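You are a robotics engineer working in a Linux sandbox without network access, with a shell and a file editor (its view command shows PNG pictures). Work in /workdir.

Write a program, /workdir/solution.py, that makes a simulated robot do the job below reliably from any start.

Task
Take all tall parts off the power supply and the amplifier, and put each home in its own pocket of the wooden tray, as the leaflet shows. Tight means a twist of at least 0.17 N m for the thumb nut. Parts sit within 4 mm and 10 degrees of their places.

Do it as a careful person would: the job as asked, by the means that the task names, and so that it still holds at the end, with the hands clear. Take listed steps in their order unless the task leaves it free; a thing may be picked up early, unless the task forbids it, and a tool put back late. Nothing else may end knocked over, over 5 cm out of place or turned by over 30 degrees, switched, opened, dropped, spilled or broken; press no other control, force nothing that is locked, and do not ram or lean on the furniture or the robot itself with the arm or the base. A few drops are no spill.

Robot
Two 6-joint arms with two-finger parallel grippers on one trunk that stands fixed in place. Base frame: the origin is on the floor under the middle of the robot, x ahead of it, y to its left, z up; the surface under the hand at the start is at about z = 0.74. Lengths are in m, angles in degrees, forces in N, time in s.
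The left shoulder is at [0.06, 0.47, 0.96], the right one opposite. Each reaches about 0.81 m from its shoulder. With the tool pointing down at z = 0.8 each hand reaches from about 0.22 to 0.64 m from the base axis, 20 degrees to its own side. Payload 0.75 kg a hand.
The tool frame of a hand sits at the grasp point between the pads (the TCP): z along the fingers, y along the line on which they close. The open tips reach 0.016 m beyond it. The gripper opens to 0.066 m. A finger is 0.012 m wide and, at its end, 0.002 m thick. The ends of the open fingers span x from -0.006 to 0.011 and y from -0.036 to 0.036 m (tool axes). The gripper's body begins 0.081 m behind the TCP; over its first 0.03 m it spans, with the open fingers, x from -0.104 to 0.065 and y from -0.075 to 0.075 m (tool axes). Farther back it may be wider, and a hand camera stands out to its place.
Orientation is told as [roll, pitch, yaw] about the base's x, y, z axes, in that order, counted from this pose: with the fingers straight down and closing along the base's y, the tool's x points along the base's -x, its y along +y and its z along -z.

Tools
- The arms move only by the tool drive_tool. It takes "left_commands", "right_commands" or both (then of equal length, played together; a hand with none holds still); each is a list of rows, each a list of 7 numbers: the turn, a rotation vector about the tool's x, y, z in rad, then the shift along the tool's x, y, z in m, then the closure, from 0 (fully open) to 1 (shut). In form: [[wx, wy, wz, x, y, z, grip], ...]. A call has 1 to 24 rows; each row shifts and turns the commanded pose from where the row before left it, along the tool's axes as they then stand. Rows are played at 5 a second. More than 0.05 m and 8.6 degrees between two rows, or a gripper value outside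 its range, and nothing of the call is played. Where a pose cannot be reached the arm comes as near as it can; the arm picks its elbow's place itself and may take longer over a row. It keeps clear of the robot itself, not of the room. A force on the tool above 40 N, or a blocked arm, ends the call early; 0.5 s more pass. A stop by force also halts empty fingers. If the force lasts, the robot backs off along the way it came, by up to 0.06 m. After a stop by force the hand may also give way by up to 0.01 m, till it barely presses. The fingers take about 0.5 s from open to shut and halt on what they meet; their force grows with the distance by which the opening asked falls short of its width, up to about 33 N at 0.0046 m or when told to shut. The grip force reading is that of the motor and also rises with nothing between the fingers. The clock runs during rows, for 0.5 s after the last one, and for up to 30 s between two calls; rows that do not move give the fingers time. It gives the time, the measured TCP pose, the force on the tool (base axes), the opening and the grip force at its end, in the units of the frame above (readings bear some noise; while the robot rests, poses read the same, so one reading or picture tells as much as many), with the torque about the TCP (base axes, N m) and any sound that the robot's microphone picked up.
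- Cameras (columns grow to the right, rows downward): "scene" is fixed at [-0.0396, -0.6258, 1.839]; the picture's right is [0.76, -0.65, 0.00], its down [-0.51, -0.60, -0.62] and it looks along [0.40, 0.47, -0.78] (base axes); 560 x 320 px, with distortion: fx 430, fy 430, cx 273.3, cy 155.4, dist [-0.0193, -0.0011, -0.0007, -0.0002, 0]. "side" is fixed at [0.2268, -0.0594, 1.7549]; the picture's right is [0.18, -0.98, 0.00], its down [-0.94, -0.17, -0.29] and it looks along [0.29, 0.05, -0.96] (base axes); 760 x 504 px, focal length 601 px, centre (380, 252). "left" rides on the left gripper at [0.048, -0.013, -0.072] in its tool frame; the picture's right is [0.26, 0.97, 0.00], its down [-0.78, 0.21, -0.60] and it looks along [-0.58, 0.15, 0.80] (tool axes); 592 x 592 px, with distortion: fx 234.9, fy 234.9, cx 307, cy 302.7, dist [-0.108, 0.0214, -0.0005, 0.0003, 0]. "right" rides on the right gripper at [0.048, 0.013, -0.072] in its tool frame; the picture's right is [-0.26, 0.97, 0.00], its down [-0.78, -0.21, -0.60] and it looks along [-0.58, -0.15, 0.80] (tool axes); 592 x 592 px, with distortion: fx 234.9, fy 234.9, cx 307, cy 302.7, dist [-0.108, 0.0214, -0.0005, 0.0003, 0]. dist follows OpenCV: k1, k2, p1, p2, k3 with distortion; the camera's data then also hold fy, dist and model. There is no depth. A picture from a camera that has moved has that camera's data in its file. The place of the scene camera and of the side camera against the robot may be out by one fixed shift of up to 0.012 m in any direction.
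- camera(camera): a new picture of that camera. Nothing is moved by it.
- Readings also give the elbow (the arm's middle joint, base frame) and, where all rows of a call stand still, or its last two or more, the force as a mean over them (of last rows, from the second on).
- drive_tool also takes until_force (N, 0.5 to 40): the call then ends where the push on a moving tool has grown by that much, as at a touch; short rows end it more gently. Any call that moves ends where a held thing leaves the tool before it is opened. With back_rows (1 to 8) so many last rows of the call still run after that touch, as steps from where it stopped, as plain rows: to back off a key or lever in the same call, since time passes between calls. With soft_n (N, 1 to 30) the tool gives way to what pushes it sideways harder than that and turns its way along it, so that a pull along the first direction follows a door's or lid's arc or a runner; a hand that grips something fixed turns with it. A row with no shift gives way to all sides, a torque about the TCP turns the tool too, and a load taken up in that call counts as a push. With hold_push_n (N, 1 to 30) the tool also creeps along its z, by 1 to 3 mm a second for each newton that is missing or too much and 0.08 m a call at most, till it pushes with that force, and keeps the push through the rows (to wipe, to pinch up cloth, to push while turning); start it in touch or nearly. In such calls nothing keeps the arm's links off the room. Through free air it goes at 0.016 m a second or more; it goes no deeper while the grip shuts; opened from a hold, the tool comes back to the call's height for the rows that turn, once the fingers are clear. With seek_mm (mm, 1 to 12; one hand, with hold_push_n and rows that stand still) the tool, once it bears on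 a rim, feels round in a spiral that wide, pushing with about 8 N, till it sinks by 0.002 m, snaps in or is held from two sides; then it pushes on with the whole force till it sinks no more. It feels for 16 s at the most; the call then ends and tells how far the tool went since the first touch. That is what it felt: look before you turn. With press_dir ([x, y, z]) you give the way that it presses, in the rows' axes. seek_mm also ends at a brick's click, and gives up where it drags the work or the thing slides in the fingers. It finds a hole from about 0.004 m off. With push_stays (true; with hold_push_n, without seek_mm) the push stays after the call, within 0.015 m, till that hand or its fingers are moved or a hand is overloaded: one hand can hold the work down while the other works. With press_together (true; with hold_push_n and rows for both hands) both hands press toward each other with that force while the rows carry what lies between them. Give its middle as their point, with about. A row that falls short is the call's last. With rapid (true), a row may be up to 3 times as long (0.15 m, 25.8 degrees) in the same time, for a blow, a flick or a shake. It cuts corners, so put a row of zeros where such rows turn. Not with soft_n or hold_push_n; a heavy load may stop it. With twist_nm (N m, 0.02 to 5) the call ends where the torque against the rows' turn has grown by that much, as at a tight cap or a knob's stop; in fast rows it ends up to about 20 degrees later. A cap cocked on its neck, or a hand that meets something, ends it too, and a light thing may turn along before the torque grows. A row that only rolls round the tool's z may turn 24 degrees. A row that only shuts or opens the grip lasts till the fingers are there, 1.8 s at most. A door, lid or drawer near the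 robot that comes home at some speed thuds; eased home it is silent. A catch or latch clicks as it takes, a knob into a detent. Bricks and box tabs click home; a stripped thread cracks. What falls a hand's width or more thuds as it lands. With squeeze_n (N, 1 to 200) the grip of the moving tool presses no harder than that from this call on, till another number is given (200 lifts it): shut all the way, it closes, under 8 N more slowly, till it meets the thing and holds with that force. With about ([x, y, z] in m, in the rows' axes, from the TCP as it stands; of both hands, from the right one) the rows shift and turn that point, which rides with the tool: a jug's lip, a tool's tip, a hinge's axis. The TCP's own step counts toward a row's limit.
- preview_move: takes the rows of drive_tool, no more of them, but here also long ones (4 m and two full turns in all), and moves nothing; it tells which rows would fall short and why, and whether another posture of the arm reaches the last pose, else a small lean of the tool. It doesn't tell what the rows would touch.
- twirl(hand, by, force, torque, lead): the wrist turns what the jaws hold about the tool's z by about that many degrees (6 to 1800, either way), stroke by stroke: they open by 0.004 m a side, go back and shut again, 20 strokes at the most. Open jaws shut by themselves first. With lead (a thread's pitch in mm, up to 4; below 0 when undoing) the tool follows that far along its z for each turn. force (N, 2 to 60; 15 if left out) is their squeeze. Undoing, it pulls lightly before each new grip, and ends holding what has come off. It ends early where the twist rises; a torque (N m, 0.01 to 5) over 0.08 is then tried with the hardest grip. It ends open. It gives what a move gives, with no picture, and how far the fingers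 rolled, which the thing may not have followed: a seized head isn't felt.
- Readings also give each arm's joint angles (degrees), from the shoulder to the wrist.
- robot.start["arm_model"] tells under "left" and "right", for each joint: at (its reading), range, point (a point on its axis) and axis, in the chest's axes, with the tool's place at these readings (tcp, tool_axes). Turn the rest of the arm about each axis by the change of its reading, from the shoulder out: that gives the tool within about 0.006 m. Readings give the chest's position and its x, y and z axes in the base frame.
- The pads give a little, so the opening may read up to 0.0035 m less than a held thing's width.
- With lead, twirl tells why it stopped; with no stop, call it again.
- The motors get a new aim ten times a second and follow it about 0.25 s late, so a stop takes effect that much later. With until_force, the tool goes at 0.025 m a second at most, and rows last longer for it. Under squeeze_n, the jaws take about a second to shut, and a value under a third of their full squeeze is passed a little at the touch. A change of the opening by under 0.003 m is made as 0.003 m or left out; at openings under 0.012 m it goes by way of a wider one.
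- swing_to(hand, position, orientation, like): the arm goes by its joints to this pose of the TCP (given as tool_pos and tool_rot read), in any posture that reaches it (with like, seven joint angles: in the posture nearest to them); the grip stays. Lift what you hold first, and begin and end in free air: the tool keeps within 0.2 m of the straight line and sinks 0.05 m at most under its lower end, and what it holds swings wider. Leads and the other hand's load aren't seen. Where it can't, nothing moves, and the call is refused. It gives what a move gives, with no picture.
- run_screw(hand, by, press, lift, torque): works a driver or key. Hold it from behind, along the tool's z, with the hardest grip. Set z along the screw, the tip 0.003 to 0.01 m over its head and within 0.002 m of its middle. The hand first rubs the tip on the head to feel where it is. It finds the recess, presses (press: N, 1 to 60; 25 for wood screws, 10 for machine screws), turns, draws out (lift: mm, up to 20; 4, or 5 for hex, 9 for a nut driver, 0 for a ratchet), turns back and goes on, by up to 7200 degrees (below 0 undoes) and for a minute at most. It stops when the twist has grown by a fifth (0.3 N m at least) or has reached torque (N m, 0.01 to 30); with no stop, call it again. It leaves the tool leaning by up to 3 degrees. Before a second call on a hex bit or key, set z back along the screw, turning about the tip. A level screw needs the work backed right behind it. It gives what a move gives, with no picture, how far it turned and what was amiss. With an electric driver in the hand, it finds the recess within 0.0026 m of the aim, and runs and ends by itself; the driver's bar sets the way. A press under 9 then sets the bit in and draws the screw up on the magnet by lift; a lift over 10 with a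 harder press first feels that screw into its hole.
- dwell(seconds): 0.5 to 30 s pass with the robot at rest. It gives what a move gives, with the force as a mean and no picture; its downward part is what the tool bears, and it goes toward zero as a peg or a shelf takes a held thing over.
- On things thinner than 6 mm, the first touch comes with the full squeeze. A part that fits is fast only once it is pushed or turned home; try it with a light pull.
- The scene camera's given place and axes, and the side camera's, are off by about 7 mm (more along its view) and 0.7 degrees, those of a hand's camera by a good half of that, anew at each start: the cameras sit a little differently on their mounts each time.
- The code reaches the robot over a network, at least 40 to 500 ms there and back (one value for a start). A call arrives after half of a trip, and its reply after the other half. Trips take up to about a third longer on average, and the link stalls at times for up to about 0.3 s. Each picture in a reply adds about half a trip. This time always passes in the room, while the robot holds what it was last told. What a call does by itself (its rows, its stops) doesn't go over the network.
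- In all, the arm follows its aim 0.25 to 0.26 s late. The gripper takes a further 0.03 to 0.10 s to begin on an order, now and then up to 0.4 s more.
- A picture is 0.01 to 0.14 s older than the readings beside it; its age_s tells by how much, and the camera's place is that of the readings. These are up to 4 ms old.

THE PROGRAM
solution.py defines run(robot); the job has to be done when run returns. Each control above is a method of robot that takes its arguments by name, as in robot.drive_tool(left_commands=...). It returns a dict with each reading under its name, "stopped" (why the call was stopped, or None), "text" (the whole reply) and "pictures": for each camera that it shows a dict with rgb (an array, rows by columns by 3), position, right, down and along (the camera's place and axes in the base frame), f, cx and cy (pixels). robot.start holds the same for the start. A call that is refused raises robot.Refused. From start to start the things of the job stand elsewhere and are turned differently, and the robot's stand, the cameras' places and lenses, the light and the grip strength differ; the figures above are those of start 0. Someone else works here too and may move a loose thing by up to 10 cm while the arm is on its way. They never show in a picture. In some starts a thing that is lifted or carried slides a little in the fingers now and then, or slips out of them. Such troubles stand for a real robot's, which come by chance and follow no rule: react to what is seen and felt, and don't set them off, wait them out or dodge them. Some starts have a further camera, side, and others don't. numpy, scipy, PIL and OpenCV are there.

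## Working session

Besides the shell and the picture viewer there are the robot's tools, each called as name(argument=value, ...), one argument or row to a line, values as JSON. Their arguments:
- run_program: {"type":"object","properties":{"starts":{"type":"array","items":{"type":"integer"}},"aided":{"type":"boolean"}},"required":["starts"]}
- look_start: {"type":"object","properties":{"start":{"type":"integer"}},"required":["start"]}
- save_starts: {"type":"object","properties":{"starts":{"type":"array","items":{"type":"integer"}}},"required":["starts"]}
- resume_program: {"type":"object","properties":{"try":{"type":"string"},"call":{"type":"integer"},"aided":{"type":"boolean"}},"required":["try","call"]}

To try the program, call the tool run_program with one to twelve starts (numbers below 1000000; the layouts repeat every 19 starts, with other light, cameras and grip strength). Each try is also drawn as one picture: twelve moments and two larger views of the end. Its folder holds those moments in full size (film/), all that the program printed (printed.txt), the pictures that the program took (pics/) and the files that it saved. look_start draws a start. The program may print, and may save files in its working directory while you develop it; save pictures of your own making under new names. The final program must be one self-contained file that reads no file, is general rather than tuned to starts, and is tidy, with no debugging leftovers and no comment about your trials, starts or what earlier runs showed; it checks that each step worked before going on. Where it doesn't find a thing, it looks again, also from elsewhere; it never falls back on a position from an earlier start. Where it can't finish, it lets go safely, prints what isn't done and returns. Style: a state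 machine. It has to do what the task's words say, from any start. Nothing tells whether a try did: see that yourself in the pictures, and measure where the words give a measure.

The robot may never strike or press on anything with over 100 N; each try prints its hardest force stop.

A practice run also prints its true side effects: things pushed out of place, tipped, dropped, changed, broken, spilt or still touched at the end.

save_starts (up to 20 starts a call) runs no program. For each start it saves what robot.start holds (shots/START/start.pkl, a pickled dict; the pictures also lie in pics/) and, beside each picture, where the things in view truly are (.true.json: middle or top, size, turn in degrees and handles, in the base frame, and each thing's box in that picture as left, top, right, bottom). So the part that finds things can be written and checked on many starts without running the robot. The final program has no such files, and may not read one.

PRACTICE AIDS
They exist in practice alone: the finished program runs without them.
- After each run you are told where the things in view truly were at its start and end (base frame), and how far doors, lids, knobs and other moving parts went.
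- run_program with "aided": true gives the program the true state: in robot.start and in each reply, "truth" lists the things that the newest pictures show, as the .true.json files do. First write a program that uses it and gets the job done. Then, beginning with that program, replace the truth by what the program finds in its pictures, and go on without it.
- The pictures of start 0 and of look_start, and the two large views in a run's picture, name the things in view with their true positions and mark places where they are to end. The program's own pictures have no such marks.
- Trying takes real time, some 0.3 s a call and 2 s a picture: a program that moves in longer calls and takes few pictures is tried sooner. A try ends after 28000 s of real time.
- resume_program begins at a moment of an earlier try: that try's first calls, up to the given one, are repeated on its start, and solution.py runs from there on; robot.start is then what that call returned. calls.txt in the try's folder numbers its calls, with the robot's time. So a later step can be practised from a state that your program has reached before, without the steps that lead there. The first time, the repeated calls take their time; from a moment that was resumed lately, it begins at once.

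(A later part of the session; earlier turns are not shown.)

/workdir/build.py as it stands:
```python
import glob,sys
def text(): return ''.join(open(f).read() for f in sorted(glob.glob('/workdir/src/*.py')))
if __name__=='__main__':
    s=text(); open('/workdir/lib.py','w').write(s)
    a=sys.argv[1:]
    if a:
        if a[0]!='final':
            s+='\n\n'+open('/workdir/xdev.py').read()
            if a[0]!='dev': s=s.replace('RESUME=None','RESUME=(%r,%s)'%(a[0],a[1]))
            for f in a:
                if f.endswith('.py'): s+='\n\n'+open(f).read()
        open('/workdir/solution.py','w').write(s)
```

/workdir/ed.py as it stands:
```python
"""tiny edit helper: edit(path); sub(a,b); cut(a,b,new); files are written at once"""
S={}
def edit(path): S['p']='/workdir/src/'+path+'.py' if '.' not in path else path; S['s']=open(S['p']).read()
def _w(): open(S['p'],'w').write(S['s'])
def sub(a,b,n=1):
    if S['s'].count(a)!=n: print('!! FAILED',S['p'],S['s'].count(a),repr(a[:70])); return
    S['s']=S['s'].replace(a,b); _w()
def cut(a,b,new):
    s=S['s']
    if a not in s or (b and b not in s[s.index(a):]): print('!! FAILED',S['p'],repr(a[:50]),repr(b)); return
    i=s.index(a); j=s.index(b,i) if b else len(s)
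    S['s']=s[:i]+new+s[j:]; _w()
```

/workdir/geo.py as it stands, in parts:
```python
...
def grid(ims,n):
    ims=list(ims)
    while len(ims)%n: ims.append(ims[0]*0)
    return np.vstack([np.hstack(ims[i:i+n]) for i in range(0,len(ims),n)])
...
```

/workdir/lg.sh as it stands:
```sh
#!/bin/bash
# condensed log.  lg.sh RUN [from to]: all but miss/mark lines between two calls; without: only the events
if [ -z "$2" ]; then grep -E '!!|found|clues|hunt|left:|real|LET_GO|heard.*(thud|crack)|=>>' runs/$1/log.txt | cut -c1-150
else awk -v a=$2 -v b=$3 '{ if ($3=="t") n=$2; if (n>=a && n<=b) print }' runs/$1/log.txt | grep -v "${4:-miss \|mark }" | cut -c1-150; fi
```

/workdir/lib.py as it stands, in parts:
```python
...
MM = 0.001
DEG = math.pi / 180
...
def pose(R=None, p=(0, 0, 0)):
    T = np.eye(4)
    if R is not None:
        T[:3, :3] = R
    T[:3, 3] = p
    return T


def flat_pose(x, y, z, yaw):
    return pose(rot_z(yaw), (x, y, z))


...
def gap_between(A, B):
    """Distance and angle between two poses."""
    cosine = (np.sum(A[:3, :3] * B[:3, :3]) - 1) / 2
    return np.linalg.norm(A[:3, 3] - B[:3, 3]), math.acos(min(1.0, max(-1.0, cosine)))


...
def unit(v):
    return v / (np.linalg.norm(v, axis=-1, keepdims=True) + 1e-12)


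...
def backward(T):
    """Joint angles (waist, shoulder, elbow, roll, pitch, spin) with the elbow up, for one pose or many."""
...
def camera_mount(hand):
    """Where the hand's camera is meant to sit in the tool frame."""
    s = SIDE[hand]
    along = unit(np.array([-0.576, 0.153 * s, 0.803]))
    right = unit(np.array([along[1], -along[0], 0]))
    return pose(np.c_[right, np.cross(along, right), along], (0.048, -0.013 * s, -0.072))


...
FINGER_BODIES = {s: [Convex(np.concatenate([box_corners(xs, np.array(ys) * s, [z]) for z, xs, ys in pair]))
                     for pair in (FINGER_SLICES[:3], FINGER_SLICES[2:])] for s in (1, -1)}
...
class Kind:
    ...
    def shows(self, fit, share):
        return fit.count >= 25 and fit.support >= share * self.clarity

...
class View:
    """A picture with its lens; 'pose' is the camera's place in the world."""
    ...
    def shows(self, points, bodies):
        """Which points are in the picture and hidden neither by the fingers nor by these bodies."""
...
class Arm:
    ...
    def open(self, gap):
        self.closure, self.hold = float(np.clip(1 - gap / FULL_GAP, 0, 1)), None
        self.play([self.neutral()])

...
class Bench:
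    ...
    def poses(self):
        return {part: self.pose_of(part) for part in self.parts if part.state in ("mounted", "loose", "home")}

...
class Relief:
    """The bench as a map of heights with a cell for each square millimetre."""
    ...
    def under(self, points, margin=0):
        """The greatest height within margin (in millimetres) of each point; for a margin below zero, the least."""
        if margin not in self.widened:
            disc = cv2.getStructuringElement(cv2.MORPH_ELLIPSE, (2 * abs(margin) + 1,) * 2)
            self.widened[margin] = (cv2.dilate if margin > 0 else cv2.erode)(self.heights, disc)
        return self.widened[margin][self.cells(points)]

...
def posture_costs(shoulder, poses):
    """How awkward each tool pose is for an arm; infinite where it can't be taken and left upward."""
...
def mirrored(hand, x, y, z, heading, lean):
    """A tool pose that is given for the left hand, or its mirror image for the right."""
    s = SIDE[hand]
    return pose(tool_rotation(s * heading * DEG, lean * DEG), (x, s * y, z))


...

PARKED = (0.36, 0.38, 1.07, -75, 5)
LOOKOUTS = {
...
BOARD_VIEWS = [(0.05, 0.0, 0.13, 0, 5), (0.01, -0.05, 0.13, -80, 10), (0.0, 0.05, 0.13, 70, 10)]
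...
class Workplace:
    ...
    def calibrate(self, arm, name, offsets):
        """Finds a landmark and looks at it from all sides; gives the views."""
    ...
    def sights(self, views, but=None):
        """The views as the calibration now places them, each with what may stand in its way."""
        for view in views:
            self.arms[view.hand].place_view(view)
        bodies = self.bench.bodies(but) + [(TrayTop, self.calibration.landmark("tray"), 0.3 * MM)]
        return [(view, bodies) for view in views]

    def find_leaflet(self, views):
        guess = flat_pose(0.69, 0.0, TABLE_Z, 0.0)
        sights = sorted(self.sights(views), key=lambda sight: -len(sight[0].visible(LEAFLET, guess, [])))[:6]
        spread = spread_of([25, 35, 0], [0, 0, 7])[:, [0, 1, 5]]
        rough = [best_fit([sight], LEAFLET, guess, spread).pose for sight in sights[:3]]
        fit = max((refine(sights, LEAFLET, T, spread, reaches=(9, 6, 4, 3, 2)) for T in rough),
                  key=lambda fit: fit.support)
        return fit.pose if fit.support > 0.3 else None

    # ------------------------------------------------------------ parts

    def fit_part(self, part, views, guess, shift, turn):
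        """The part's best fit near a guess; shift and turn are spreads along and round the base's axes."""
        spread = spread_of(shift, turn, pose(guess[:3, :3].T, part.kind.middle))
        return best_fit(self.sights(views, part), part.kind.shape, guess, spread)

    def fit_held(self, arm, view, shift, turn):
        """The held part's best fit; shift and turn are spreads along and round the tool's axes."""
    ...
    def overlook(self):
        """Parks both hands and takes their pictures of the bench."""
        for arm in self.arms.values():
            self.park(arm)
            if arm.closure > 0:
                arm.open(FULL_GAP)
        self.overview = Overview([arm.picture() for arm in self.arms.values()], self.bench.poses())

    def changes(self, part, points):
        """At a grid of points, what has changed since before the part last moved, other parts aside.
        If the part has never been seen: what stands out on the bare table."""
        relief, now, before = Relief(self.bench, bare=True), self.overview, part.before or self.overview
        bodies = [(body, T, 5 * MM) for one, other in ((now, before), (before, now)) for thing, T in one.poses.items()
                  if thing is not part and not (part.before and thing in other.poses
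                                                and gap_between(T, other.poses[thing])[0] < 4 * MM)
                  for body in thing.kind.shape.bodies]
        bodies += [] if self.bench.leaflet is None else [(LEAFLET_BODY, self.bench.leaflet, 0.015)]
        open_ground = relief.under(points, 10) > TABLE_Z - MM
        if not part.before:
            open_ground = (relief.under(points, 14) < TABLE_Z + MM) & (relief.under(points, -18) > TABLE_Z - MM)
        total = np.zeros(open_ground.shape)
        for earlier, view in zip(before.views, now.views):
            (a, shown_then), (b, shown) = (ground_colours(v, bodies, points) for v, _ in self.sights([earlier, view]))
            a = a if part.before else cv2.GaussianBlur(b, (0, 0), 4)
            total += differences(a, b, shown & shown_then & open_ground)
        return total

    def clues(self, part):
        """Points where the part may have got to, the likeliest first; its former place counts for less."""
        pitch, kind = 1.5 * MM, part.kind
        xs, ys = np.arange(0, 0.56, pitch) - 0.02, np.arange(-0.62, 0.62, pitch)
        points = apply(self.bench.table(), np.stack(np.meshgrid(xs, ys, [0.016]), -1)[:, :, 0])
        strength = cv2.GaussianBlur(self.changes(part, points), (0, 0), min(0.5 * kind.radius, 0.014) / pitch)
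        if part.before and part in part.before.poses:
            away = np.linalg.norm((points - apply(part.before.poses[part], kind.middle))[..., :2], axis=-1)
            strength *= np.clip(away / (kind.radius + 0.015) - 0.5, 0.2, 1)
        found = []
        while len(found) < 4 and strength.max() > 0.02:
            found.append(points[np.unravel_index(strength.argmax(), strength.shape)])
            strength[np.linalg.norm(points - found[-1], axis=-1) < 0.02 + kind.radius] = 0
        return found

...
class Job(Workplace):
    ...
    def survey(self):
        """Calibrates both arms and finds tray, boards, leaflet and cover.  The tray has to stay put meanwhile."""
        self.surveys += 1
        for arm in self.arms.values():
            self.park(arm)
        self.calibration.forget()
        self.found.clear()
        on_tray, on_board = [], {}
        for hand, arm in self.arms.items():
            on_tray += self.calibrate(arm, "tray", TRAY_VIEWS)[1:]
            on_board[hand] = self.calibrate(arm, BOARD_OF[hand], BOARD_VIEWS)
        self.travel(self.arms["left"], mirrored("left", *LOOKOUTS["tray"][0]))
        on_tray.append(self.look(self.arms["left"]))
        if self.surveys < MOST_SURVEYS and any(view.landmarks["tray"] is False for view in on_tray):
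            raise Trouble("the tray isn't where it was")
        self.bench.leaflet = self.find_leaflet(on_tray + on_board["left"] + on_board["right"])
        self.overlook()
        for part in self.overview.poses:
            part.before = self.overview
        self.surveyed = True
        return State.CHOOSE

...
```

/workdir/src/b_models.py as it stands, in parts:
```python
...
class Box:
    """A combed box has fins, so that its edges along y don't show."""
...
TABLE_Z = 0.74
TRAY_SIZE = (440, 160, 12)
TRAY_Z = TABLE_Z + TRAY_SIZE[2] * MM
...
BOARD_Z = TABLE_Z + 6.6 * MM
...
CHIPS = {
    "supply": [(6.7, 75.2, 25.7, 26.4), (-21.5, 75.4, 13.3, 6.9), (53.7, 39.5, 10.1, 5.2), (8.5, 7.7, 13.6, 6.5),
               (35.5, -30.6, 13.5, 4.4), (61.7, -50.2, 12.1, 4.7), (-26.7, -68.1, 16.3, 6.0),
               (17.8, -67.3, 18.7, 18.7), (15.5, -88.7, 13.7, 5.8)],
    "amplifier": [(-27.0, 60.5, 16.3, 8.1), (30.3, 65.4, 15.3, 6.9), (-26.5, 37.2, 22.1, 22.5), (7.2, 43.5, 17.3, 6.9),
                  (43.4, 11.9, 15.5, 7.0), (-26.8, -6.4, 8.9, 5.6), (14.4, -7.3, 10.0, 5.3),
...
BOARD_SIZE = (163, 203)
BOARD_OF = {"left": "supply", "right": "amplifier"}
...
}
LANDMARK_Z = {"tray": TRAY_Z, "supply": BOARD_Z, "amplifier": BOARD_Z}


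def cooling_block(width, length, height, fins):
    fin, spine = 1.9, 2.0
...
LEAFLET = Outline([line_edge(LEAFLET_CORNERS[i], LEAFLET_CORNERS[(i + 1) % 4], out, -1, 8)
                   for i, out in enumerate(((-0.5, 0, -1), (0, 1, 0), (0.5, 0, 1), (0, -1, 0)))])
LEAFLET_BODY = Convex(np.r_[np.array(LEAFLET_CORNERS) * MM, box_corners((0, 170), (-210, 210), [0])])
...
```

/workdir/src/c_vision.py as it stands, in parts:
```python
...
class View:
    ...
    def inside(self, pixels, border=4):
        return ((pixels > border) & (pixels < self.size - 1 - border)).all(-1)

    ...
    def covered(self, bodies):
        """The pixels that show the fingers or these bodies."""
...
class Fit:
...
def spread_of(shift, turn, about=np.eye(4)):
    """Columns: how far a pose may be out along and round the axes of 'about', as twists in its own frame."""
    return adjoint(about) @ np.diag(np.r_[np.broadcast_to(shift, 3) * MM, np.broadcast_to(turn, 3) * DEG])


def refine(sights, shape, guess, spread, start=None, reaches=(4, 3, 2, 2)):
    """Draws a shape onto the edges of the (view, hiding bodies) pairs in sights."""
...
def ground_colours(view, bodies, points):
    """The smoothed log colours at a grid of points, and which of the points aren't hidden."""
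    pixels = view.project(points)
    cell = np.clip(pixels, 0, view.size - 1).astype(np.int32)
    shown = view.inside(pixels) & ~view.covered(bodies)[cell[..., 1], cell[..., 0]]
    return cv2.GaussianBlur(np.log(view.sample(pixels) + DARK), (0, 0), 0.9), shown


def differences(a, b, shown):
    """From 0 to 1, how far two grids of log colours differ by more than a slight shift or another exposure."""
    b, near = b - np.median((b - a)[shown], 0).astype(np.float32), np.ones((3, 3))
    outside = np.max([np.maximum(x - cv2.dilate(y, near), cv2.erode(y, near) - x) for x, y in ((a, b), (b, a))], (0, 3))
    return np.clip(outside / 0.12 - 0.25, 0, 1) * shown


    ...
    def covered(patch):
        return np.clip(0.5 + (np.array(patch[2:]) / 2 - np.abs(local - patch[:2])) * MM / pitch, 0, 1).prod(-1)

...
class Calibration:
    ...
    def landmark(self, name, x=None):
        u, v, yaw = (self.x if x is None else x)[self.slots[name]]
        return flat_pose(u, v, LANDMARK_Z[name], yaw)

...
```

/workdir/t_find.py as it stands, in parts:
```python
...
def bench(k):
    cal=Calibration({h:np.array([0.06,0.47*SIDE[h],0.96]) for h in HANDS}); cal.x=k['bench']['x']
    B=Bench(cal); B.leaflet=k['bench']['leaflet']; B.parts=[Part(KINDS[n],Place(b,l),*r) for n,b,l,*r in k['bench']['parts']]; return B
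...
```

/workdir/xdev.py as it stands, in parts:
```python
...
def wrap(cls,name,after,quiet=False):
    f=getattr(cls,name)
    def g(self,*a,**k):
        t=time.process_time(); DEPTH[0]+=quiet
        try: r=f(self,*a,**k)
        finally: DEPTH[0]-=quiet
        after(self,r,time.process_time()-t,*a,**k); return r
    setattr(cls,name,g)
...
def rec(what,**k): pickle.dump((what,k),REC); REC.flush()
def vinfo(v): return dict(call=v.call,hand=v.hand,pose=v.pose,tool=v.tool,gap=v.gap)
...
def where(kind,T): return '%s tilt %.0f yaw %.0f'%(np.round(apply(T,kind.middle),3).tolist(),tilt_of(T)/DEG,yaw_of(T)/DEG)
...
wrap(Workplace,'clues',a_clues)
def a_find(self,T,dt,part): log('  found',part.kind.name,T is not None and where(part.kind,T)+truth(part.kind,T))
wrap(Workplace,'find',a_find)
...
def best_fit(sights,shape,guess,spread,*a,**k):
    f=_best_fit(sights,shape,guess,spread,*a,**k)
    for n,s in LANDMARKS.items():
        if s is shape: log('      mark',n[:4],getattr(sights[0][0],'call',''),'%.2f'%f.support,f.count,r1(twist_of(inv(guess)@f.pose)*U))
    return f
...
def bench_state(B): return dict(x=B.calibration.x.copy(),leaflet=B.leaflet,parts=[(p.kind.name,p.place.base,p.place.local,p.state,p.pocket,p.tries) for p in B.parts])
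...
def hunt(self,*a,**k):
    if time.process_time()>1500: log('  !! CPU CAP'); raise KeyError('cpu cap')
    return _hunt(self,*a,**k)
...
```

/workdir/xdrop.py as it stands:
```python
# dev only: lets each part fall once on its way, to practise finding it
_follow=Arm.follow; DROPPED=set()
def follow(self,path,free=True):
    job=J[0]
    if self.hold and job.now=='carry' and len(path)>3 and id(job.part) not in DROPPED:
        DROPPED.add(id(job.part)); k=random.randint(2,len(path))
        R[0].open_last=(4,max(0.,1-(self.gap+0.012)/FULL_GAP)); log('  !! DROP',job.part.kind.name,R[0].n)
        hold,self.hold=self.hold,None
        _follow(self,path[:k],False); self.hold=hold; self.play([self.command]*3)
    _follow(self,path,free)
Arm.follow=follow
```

View /workdir/v/rv.png

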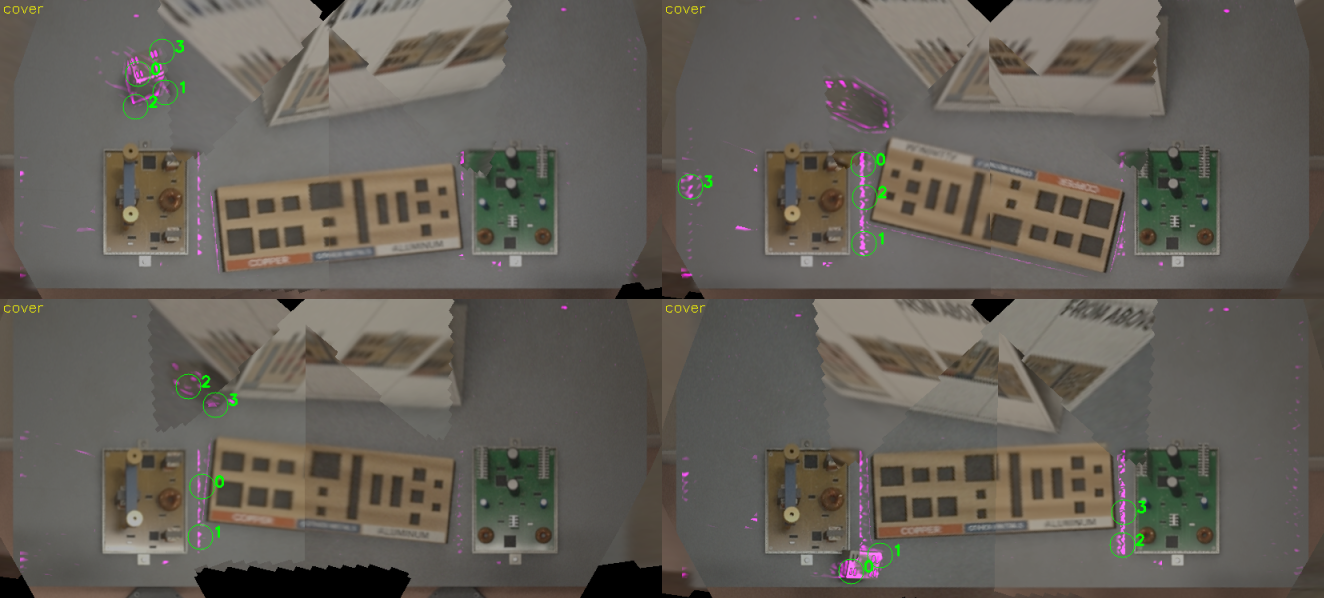

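```bash
cd /workdir && cat > e.py <<'EOF'
from ed import *
edit('b_models')
sub('''LANDMARK_Z = {"tray": TRAY_Z, "supply": BOARD_Z, "amplifier": BOARD_Z}
''','''LANDMARK_Z = {"tray": TRAY_Z, "supply": BOARD_Z, "amplifier": BOARD_Z}
SLABS = [("tray", Box(*TRAY_SIZE[:2], -TRAY_SIZE[2], 0).body)] + [
    (board, Box(*size, -6.6, 1).body) for board in CHIPS for size in (BOARD_SIZE, (24, 248))]
''')
edit('c_vision')
sub('''    shown = view.inside(pixels) & ~view.covered(bodies)[cell[..., 1], cell[..., 0]]
''','''    steep = unit(view.pose[:3, 3] - points)[..., 2] > 0.55
    shown = view.inside(pixels) & steep & ~view.covered(bodies)[cell[..., 1], cell[..., 0]]
''')
sub('''which of the points aren't hidden."""''','''which of the points are well in sight."""''')
sub('''def differences(''','''def surroundings(colours, shown):
    """The mean of the colours that are shown round each point of a grid."""
    weight = np.dstack([shown] * 3).astype(np.float32)
    return cv2.blur(colours * weight, (61, 61)) / (cv2.blur(weight, (61, 61)) + 1e-6)


def differences(''')
edit('g_work')
cut('''        relief, now, before = Relief(self.bench, bare=True)''','''    def clues''','''        now, before = self.overview, part.before or self.overview
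        unmoved = [thing for thing, T in now.poses.items()
                   if part.before and thing in before.poses and gap_between(T, before.poses[thing])[0] < 4 * MM]
        bodies = [(body, T, 5 * MM) for thing, T in [*now.poses.items(), *before.poses.items()]
                  if thing is not part and thing not in unmoved for body in thing.kind.shape.bodies]
        bodies += [] if part.before else [(body, self.calibration.landmark(name), 5 * MM) for name, body in SLABS]
        bodies += [] if self.bench.leaflet is None else [(LEAFLET_BODY, self.bench.leaflet, 0.01)]
        over_table = Relief(self.bench, bare=True).under(points, 10 if part.before else -15) > TABLE_Z - MM
        total = np.zeros(over_table.shape)
        for earlier, view in zip(before.views, now.views):
            (a, shown_then), (b, shown) = (ground_colours(v, bodies, points) for v, _ in self.sights([earlier, view]))
            shown &= shown_then & over_table
            total += differences(a if part.before else surroundings(b, shown), b, shown)
        return total

''')
sub("< 0.02 + kind.radius] = 0","< 0.02 + 1.3 * kind.radius] = 0")
EOF
python3 e.py; python3 build.py; python3 t_clue.py 017_start{60,67,71,61,68,72}
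```

```text
(no output)
```

View /workdir/v/rv.png

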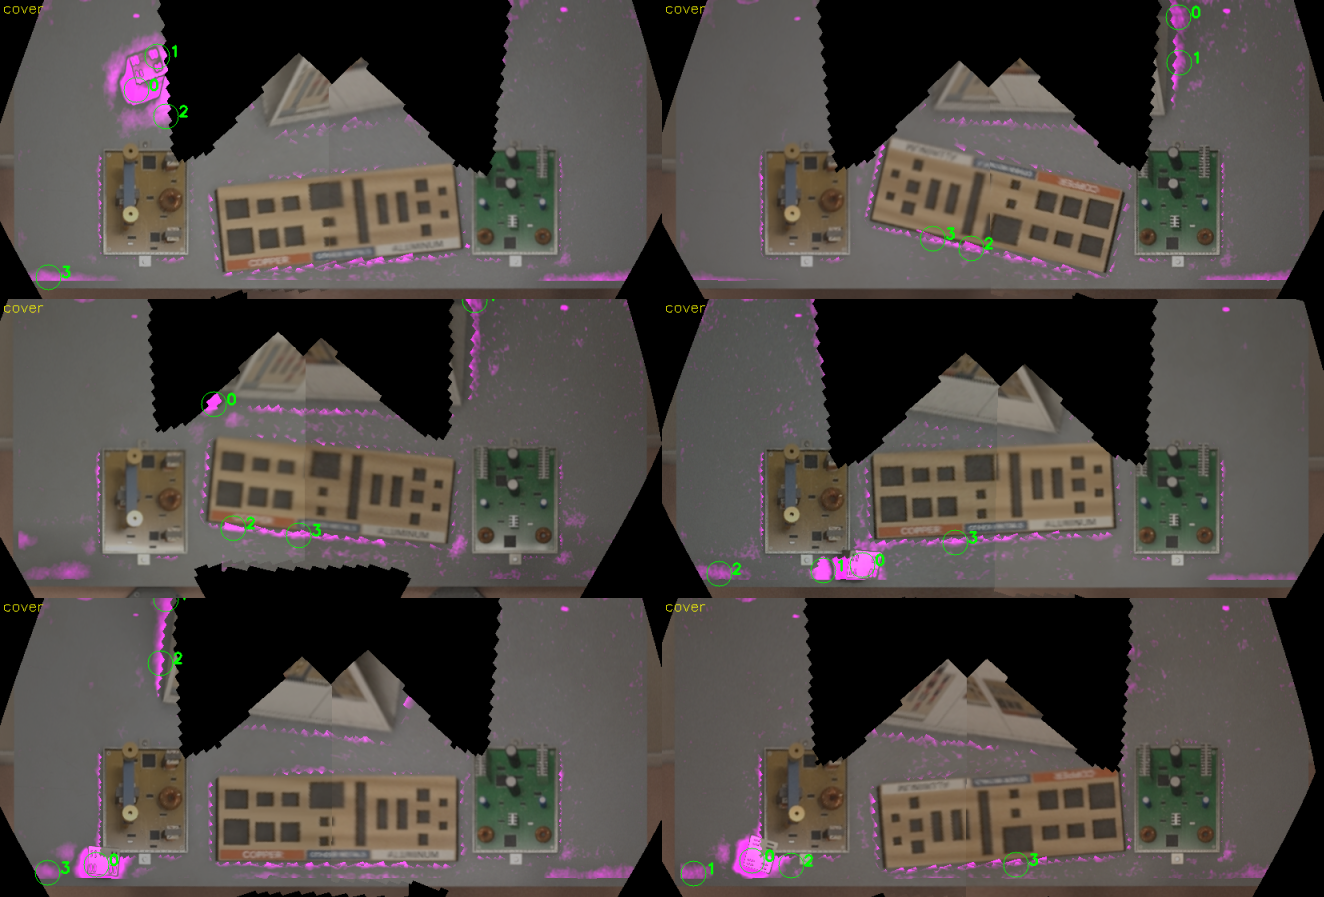

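```bash
cd /workdir && cat > t.py <<'EOF'
from lib import *
v=View(dict(rgb=np.zeros((592,592,3),np.uint8),f=234.9,cx=307,cy=302.7,dist=[-.108,.0214,0,0,0],right=[1,0,0],down=[0,1,0],along=[0,0,1],position=[0,0,0]))
sh=np.array([.06,.47,.96])
def put(P,gap):
    T=mirrored('left',*P); v.pose=T@camera_mount('left'); v.fingers=[(b,T@pose(None,(0,s*gap/2,0)),2.5*MM) for s in(1,-1) for b in FINGER_BODIES[s]]; return T
G=np.array([(x,y,.756) for x in np.arange(.30,.79,.03) for y in np.arange(-.06,.58,.03)]); Wt=np.where((G[:,0]>.7)&(G[:,1]<.12),.1,1)*np.where(G[:,1]>.5,.5,1)
def seen(G): return v.shows(G,[])&(unit(v.pose[:3,3]-G)[:,2]>.55)
for gap in(.066,0.):
  res=[]
  for P in itertools.product((.34,.40,.46,.52),(.26,.3,.34),(1.08,1.13,1.18),range(-90,31,15),(-5,0,5,10,15,20)):
    T=put(P,gap); c=posture_costs(sh,T[None])[0]
    if c<1.2: res.append(((seen(G)*Wt).sum()/Wt.sum(),c,P))
  for z in(1.08,1.13,1.18):
    print(gap,[(float(round(r[0],2)),r[2]) for y in(.26,.3,.34) for r in sorted([r for r in res if r[2][2]==z and r[2][1]==y],reverse=True)[:1]])
EOF
python3 t.py
```

```text
0.066 [(0.91, (0.34, 0.26, 1.08, -30, 20)), (0.89, (0.34, 0.3, 1.08, -45, 20)), (0.88, (0.34, 0.34, 1.08, -45, 20))]
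0.066 [(0.95, (0.34, 0.26, 1.13, -30, 20)), (0.94, (0.34, 0.3, 1.13, -30, 20)), (0.94, (0.34, 0.34, 1.13, -45, 20))]
0.066 [(0.97, (0.34, 0.26, 1.18, -15, 20)), (0.97, (0.34, 0.3, 1.18, -15, 20)), (0.96, (0.34, 0.34, 1.18, -15, 20))]
0.0 [(0.83, (0.34, 0.26, 1.08, -15, 20)), (0.83, (0.4, 0.3, 1.08, -30, 20)), (0.84, (0.4, 0.34, 1.08, -30, 20))]
0.0 [(0.9, (0.34, 0.26, 1.13, -15, 20)), (0.9, (0.34, 0.3, 1.13, -15, 20)), (0.89, (0.34, 0.34, 1.13, -15, 20))]
0.0 [(0.95, (0.34, 0.26, 1.18, -15, 20)), (0.95, (0.34, 0.3, 1.18, -15, 20)), (0.95, (0.34, 0.34, 1.18, -15, 20))]
```

```bash
cd /workdir && cat > t2.py <<'EOF'
exec(open('t.py').read().split('for gap in')[0])
res=[]
for P in itertools.product((.26,.30,.34,.38),(.28,.32),(1.12,1.15),range(-60,1,10),(15,20,25,30,35)):
    T=put(P,.066); c=posture_costs(sh,T[None])[0]
    if c<2: res.append(((seen(G)*Wt).sum()/Wt.sum(),c,P))
res.sort(reverse=True)
for r in res[:5]+[r for r in res if r[2][2]==1.12][:3]: print(np.round(r[:2],2),r[2])
for P in [res[0][2]]:
    T=put(P,.066); print(np.round(backward(pose(None,-sh)@T)/DEG))
    for x in np.arange(.3,.86,.05): print('%.2f'%x,''.join('#' if s else '.' for s in seen(np.array([(x,y,.756) for y in np.arange(-.2,.66,.025)]))))
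print('     '+''.join('|' if abs(y/.2-round(y/.2))<.01 else ' ' for y in np.arange(-.2,.66,.025)))
EOF
python3 t2.py
```

```text
[1.   0.93] (0.26, 0.32, 1.15, -10, 30)
[1.   0.95] (0.26, 0.28, 1.15, -10, 30)
[0.99 0.92] (0.26, 0.28, 1.15, -20, 30)
[0.99 0.62] (0.26, 0.28, 1.15, -30, 25)
[0.99 0.88] (0.26, 0.32, 1.15, -30, 30)
[0.97 0.89] (0.3, 0.32, 1.12, -20, 30)
[0.97 0.91] (0.3, 0.28, 1.12, -20, 30)
[0.97 0.61] (0.3, 0.28, 1.12, -30, 25)
[-53. -35. 109.  20.  83. -41.]
0.30 ...################################
0.35 ###################################
0.40 ###################################
0.45 ###################################
0.50 ###################################
0.55 ###################################
0.60 .##################################
0.65 ...################################
0.70 .....##############################
0.75 ............######################.
0.80 .............#################.....
0.85 ...................................
     |       |       |       |       |  
```

```bash
cd /workdir && cat > e.py <<'EOF'
from ed import *
edit('g_work')
sub("PARKED = (0.36, 0.38, 1.07, -75, 5)","PARKED = (0.29, 0.32, 1.14, -15, 28)")
sub("            shown &= shown_then & over_table\n","            shown = cv2.erode((shown & shown_then & over_table).astype(np.uint8), np.ones((5, 5))) > 0\n")
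cut("    def find_leaflet","    # ------------------------------------------------------------ parts",'''    def find_leaflet(self, views):
        """The leaflet's pose, or None; the first two views should show most of it."""
        guess, sights = flat_pose(0.69, 0.0, TABLE_Z, 0.0), self.sights(views)
        spread = spread_of([28, 65, 0], [0, 0, 8])[:, [0, 1, 5]]
        rough = [best_fit([sight], LEAFLET, guess, spread, tries=8).pose for sight in sights[:2]]
        fit = max((refine(sights, LEAFLET, T, spread, reaches=(9, 6, 4, 3, 2)) for T in rough),
                  key=lambda fit: fit.support)
        return fit.pose if fit.support > 0.3 else None

''')
edit('h_states')
cut('''        self.bench.leaflet = self.find_leaflet''','''        for part in self.overview.poses''','''        self.overlook()
        self.bench.leaflet = self.find_leaflet(self.overview.views + on_tray)
''')
sub("        on_tray, on_board = [], {}\n","        on_tray = []\n")
sub("            on_board[hand] = self.calibrate(arm, BOARD_OF[hand], BOARD_VIEWS)","            self.calibrate(arm, BOARD_OF[hand], BOARD_VIEWS)")
edit('xdev.py')
sub("process_time()>1500","process_time()>2000")
sub("def a_find(","""def a_leaflet(self,r,dt,views): rec('leaflet',kind='cover',views=[vinfo(v) for v in views],fit=None,found=r,bench=bench_state(self.bench))
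wrap(Workplace,'find_leaflet',a_leaflet)
def a_find(""")
EOF
python3 e.py; python3 build.py dev xdrop.py; python3 -c "import lib"
```

```text
(no output)
```

run_program(
  starts=[67,71],
  aided=true,
)

```text
start 67: the program crashed; ended at 365 s after 141 calls; force stops 0; side effects: none; picture: runs/018_start67/film.png
truly, at the start (base frame, m): pocket tray middle [0.504, -0.01, 0.746], turned 77.0 degrees; main transformer middle [0.51, 0.383, 0.764], turned -90.0 degrees; little choke middle [0.578, 0.3, 0.76], turned -90.0 degrees; little choke middle [0.442, 0.3, 0.76], turned -90.0 degrees; wide ring coil middle [0.51, 0.3, 0.755], turned -90.0 degrees; narrow ring coil middle [0.442, -0.291, 0.753], turned -90.0 degrees; narrow ring coil middle [0.442, -0.399, 0.753], turned -90.0 degrees; long cooling block middle [0.566, -0.291, 0.764], turned -90.0 degrees; long cooling block middle [0.566, -0.399, 0.764], turned -90.0 degrees; short cooling block middle [0.465, -0.345, 0.759], turned -90.0 degrees; fat capacitor middle [0.58, -0.345, 0.765], turned -90.0 degrees; fat capacitor middle [0.526, -0.345, 0.765], turned -90.0 degrees; slim capacitor middle [0.499, -0.291, 0.759], turned -90.0 degrees; slim capacitor middle [0.499, -0.399, 0.759], turned -90.0 degrees; shield cover middle [0.682, 0.242, 0.761], turned 3.0 degrees; steel brace middle [0.51, 0.383, 0.793], turned -90.0 degrees
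truly, at the end (base frame, m): pocket tray middle [0.504, -0.01, 0.746], turned 77.0 degrees; main transformer middle [0.51, 0.383, 0.764], turned -90.0 degrees; little choke middle [0.578, 0.3, 0.76], turned -90.0 degrees; little choke middle [0.442, 0.3, 0.76], turned -90.0 degrees; wide ring coil middle [0.51, 0.3, 0.755], turned -90.0 degrees; narrow ring coil middle [0.442, -0.291, 0.753], turned -90.0 degrees; narrow ring coil middle [0.442, -0.399, 0.753], turned -90.0 degrees; long cooling block middle [0.566, -0.291, 0.764], turned -90.0 degrees; long cooling block middle [0.566, -0.399, 0.764], turned -90.0 degrees; short cooling block middle [0.465, -0.345, 0.759], turned -90.0 degrees; fat capacitor middle [0.58, -0.345, 0.765], turned -90.0 degrees; fat capacitor middle [0.526, -0.345, 0.765], turned -90.0 degrees; slim capacitor middle [0.499, -0.291, 0.759], turned -90.0 degrees; slim capacitor middle [0.499, -0.399, 0.759], turned -90.0 degrees; shield cover middle [0.682, 0.242, 0.761], turned 3.0 degrees; steel brace middle [0.51, 0.383, 0.793], turned -90.0 degrees
carry: stopped in row 10 (left hand): the held thing left the tool; the commanded pose is now the measured one
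Traceback (most recent call last):
  File "solution.py", line 2341, in run
    try: job.run()
         ~~~~~~~^^
  File "solution.py", line 1919, in run
    state = getattr(self, state.name.lower())()
  File "solution.py", line 2318, in g
    try: r=f(self)
           ~^^^^^^
  File "solution.py", line 2220, in recover
    self.back_off()
    ~~~~~~~~~~~~~^^
  File "solution.py", line 2183, in back_off
    self.bench.put(part, arm.tool @ inv(arm.hold.grasp), "lost")
                                        ^^^^^^^^^^^^^^
AttributeError: 'NoneType' object has no attribute 'grasp'

start 71: the program crashed; ended at 5809 s after 2012 calls; force stops 1, the hardest at 58 N; side effects: none; picture: runs/018_start71/film.png
truly, at the start (base frame, m): pocket tray middle [0.479, -0.053, 0.746], turned -96.0 degrees; main transformer middle [0.46, 0.333, 0.764], turned -90.0 degrees; little choke middle [0.528, 0.25, 0.76], turned -90.0 degrees; little choke middle [0.392, 0.25, 0.76], turned -90.0 degrees; wide ring coil middle [0.46, 0.25, 0.755], turned -90.0 degrees; narrow ring coil middle [0.392, -0.341, 0.753], turned -90.0 degrees; narrow ring coil middle [0.392, -0.449, 0.753], turned -90.0 degrees; long cooling block middle [0.516, -0.341, 0.764], turned -90.0 degrees; long cooling block middle [0.516, -0.449, 0.764], turned -90.0 degrees; short cooling block middle [0.415, -0.395, 0.759], turned -90.0 degrees; fat capacitor middle [0.53, -0.395, 0.765], turned -90.0 degrees; fat capacitor middle [0.476, -0.395, 0.765], turned -90.0 degrees; slim capacitor middle [0.449, -0.341, 0.759], turned -90.0 degrees; slim capacitor middle [0.449, -0.449, 0.759], turned -90.0 degrees; shield cover middle [0.668, 0.174, 0.761], turned -89.0 degrees; steel brace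 middle [0.46, 0.333, 0.793], turned -90.0 degrees
truly, at the end (base frame, m): pocket tray middle [0.478, -0.053, 0.746], turned -96.0 degrees; main transformer middle [0.533, 0.128, 0.763], turned -96.0 degrees; little choke middle [0.526, 0.074, 0.759], turned -95.0 degrees; little choke middle [0.523, 0.025, 0.759], turned -96.0 degrees; wide ring coil middle [0.472, 0.132, 0.755], turned -94.0 degrees; narrow ring coil middle [0.46, 0.032, 0.753], turned -16.0 degrees; narrow ring coil middle [0.392, -0.449, 0.755], turned -92.0 degrees; long cooling block middle [0.479, -0.134, 0.763], turned -96.0 degrees; long cooling block middle [0.47, -0.17, 0.766], turned -94.0 degrees; short cooling block middle [0.424, -0.206, 0.758], turned -95.0 degrees; fat capacitor middle [0.466, -0.213, 0.764], turned -81.0 degrees; fat capacitor middle [0.507, -0.215, 0.764], turned -80.0 degrees; slim capacitor middle [0.445, -0.248, 0.758], turned -81.0 degrees; slim capacitor middle [0.487, -0.253, 0.758], turned 30.0 degrees; shield cover middle [0.67, 0.167, 0.761], turned -86.0 degrees; steel brace middle [0.483, -0.093, 0.75], turned 85.0 degrees
 the nut left the left hand
carry: the brace left the left hand
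carry: the cover left the left hand
grip: the fingers didn't close on the cover
carry: the narrow coil left the right hand
carry: the narrow coil left the right hand
grip: the fingers didn't close on the narrow coil
grip: the fingers didn't close on the narrow coil
grip: the fingers didn't close on the narrow coil
grip: the fingers didn't close on the narrow coil
grip: the fingers didn't close on the narrow coil
grip: the fingers didn't close on the narrow coil
grip: the fingers didn't close on the narrow coil
grip: the fingers didn't close on the narrow coil
carry: the wide coil left the left hand
carry: the choke left the left hand
carry: the choke left the left hand
carry: the transformer left the left hand
carry: the short block left the right hand
carry: the slim capacitor left the right hand
carry: the long block left the right hand
pull: stopped in row 5 (right hand): the held thing left the tool; the commanded pose is now the measured one
carry: the long block left the right hand
carry: the fat capacitor left the right hand
grip: the fingers didn't close on the narrow coil
carry: the fat capacitor left the right hand
grip: the fingers didn't close on the long block
grip: stopped in row 2 (right hand): the force on the tool passed its limit at 58 N (the readings are from after the stop); the commanded pose is now the measured one
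grip: the fingers didn't close on the long block
Traceback (most recent call last):
  File "solution.py", line 2341, in run
    try: job.run()
         ~~~~~~~^^
  File "solution.py", line 1919, in run
    state = getattr(self, state.name.lower())()
  File "solution.py", line 2318, in g
    try: r=f(self)
           ~^^^^^^
  File "solution.py", line 1972, in search
    T = self.find(part)
  File "solution.py", line 2246, in g
    try: r=f(self,*a,**k)
           ~^^^^^^^^^^^^^
  File "solution.py", line 1881, in find
    fit = self.hunt(part, views, middle, reach) if views else None
          ~~~~~~~~~^^^^^^^^^^^^^^^^^^^^^^^^^^^^
  File "solution.py", line 2345, in hunt
    if time.process_time()>2000: log('  !! CPU CAP'); raise KeyError('cpu cap')
                                                      ^^^^^^^^^^^^^^^^^^^^^^^^^
KeyError: 'cpu cap'
```

```bash
cd /workdir; sed -i 's/        _follow(self,path\[:k\],False); self.hold=hold; self.play(\[self.command\]\*3)/        try: _follow(self,path[:k],False)\n        finally: self.hold=hold\n        self.play([self.command]*3)/' xdrop.py; ./lg.sh 018_start71 | grep -v "DROP\|=>>\|heard" | sed -e 's/left the .* hand/slip/; s/the fingers didn.t close on the/no close/; s/\[\([0-9]*\), [0-9]*, [0-9]*\]/\1/; s/^ *//; s/TRUE d/T/; s/ tilt / t/g; s/ yaw / y/g; s/capacitor/cap/g; s/narrow coil/ncoil/g; s/, /,/g; s/0\.\([0-9]\)/.\1/g' | awk 'NR<=75'
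```

```text
clues cover 1s [[.65,.192],[.607,.132],[.724,.202],[.807,-.318]]
hunt cover 51 18s .58 888 [.667,.177,.762] t0 y92 T [-1,3,1] t0 y-89.0
found cover [.667,.177,.762] t0 y92 T [-1,3,1] t0 y-89.0
!! carry nut 141 the nut slip
clues nut 0s [[.476,.186],[.554,.337],[.517,-.441],[.54,-.345]]
hunt nut 148 8s .57 244 [.479,.186,.749] t0 y-0
found nut [.479,.186,.749] t0 y-0
!! carry nut 256 the nut slip
clues nut 0s [[.425,.16],[.449,.339],[.514,.253],[.67,.183]]
hunt nut 263 9s .43 345 [.425,.159,.761] t178 y-180
hunt nut 270 9s .21 219 [.461,.354,.788] t86 y94
hunt nut 277 9s .32 262 [.533,.26,.781] t47 y0
hunt nut 284 9s .18 229 [.648,.163,.792] t10 y-0
hunt nut 290 9s .58 360 [.425,.159,.761] t180 y-180
found nut [.425,.159,.761] t180 y-180
!! doubted at release nut 318
clues nut 0s [[.549,-.569],[.425,.16],[.505,-.443],[.38,.25]]
hunt nut 323 6s .49 293 [.557,-.57,.753] t90 y151
found nut [.557,-.57,.753] t90 y151
!! carry brace 366 the brace slip
clues brace 0s [[.409,.1],[.455,.012],[.537,.337],[.537,-.342]]
hunt brace 373 37s .55 708 [.424,.075,.757] t2 y24 T [0,2,1] t0 y-157.0
found brace [.424,.075,.757] t2 y24 T 0 t0 y-157.0
!! carry cover 440 the cover slip
clues cover 0s [[.518,-.441],[.451,.228],[.536,-.339],[.65,.224]]
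hunt cover 448 25s .22 755 [.508,-.435,.801] t12 y151 T [-162,-602,40] t0 y-86.0
hunt cover 456 25s .23 701 [.476,.248,.787] t4 y-176 T [-194,81,26] t0 y-86.0
hunt cover 464 25s .26 626 [.534,-.365,.792] t39 y174 T [-136,-532,31] t0 y-86.0
hunt cover 472 13s .22 537 [.665,.186,.764] t171 y-78 T [-5,19,3] t0 y-86.0
hunt cover 478 21s .35 528 [.659,.082,.815] t139 y-94 T [-11,-85,54] t0 y-86.0
found cover [.659,.082,.815] t139 y-94 T [-11,-85,54] t0 y-86.0
!! grip cover 495 no close cover
clues cover 0s [[.526,-.44],[.36,.277],[.446,.238],[.542,-.347]]
hunt cover 503 26s .23 730 [.507,-.439,.801] t4 y162 T [-163,-606,40] t0 y-86.0
hunt cover 511 22s .24 482 [.336,.261,.77] t94 y-90 T [-334,94,9] t0 y-86.0
hunt cover 518 25s .29 786 [.472,.251,.787] t12 y-180 T [-198,84,26] t0 y-86.0
hunt cover 526 25s .24 832 [.542,-.342,.8] t3 y90 T [-128,-509,39] t0 y-86.0
hunt cover 534 20s .34 603 [.696,.092,.89] t113 y174 T [26,-75,129] t0 y-86.0
found cover [.696,.092,.89] t113 y174 T [26,-75,129] t0 y-86.0
!! carry ncoil 553 the ncoil slip
clues ncoil 0s [[.471,.01],[.522,-.441],[.36,.245],[.539,-.345]]
hunt ncoil 560 5s .59 172 [.471,.011,.76] t3 y0 T [0,3,1] t0 y-11.0
found ncoil [.471,.011,.76] t3 y0 T 0 t0 y-11.0
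!! carry ncoil 607 the ncoil slip
clues ncoil 0s [[.527,-.441],[.671,.179],[.551,-.334],[.512,.246]]
hunt ncoil 614 5s .37 157 [.537,-.426,.789] t70 y-27 T [145,23,34] t0 y-92.0
found ncoil [.537,-.426,.789] t70 y-27 T 145 t0 y-92.0
!! grip ncoil 630 no close ncoil
clues ncoil 0s [[.67,.178],[.534,-.441],[.537,-.335],[.357,.301]]
hunt ncoil 637 4s .26 150 [.687,.149,.751] t139 y-94 T [227,117,-2] t0 y-16.0
hunt ncoil 644 5s .42 134 [.556,-.442,.76] t106 y-114 T [164,7,5] t0 y-92.0
found ncoil [.556,-.442,.76] t74 y66 T 164 t0 y-92.0
!! grip ncoil 659 no close ncoil
clues ncoil 0s [[.539,-.438],[.5,-.426],[.67,.175],[.359,.311]]
hunt ncoil 667 5s .46 134 [.556,-.443,.761] t74 y66 T [164,6,6] t0 y-92.0
found ncoil [.556,-.443,.761] t74 y66 T 164 t0 y-92.0
!! grip ncoil 683 no close ncoil
clues ncoil 0s [[.536,-.437],[.495,-.431],[.671,.178],[.512,-.47]]
hunt ncoil 691 5s .41 131 [.556,-.443,.76] t75 y68 T [164,6,5] t0 y-92.0
found ncoil [.556,-.443,.76] t75 y68 T 164 t0 y-92.0
!! grip ncoil 706 no close ncoil
clues ncoil 0s [[.537,-.438],[.497,-.432],[.67,.179],[.533,-.342]]
hunt ncoil 714 5s .42 136 [.555,-.439,.761] t82 y175 T [163,10,6] t0 y-92.0
found ncoil [.555,-.439,.761] t82 y175 T 163 t0 y-92.0
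!! grip ncoil 733 no close ncoil
clues ncoil 0s [[.542,-.444],[.67,.179],[.357,.302],[.512,.249]]
hunt ncoil 741 5s .38 134 [.554,-.442,.761] t92 y179 T [162,7,6] t0 y-92.0
found ncoil [.554,-.442,.761] t88 y-1 T 162 t0 y-92.0
!! grip ncoil 759 no close ncoil
clues ncoil 0s [[.507,-.453],[.67,.179],[.513,.249],[.357,.304]]
hunt ncoil 767 4s .39 158 [.523,-.427,.788] t120 y-137 T [131,22,33] t0 y-92.0
found ncoil [.523,-.427,.788] t60 y43 T 131 t0 y-92.0
!! grip ncoil 781 no close ncoil
clues ncoil 0s [[.505,-.455],[.67,.179],[.357,.304],[.513,.249]]
hunt ncoil 788 5s .45 96 [.51,-.464,.763] t97 y-92 T [118,-15,8] t0 y-92.0
```

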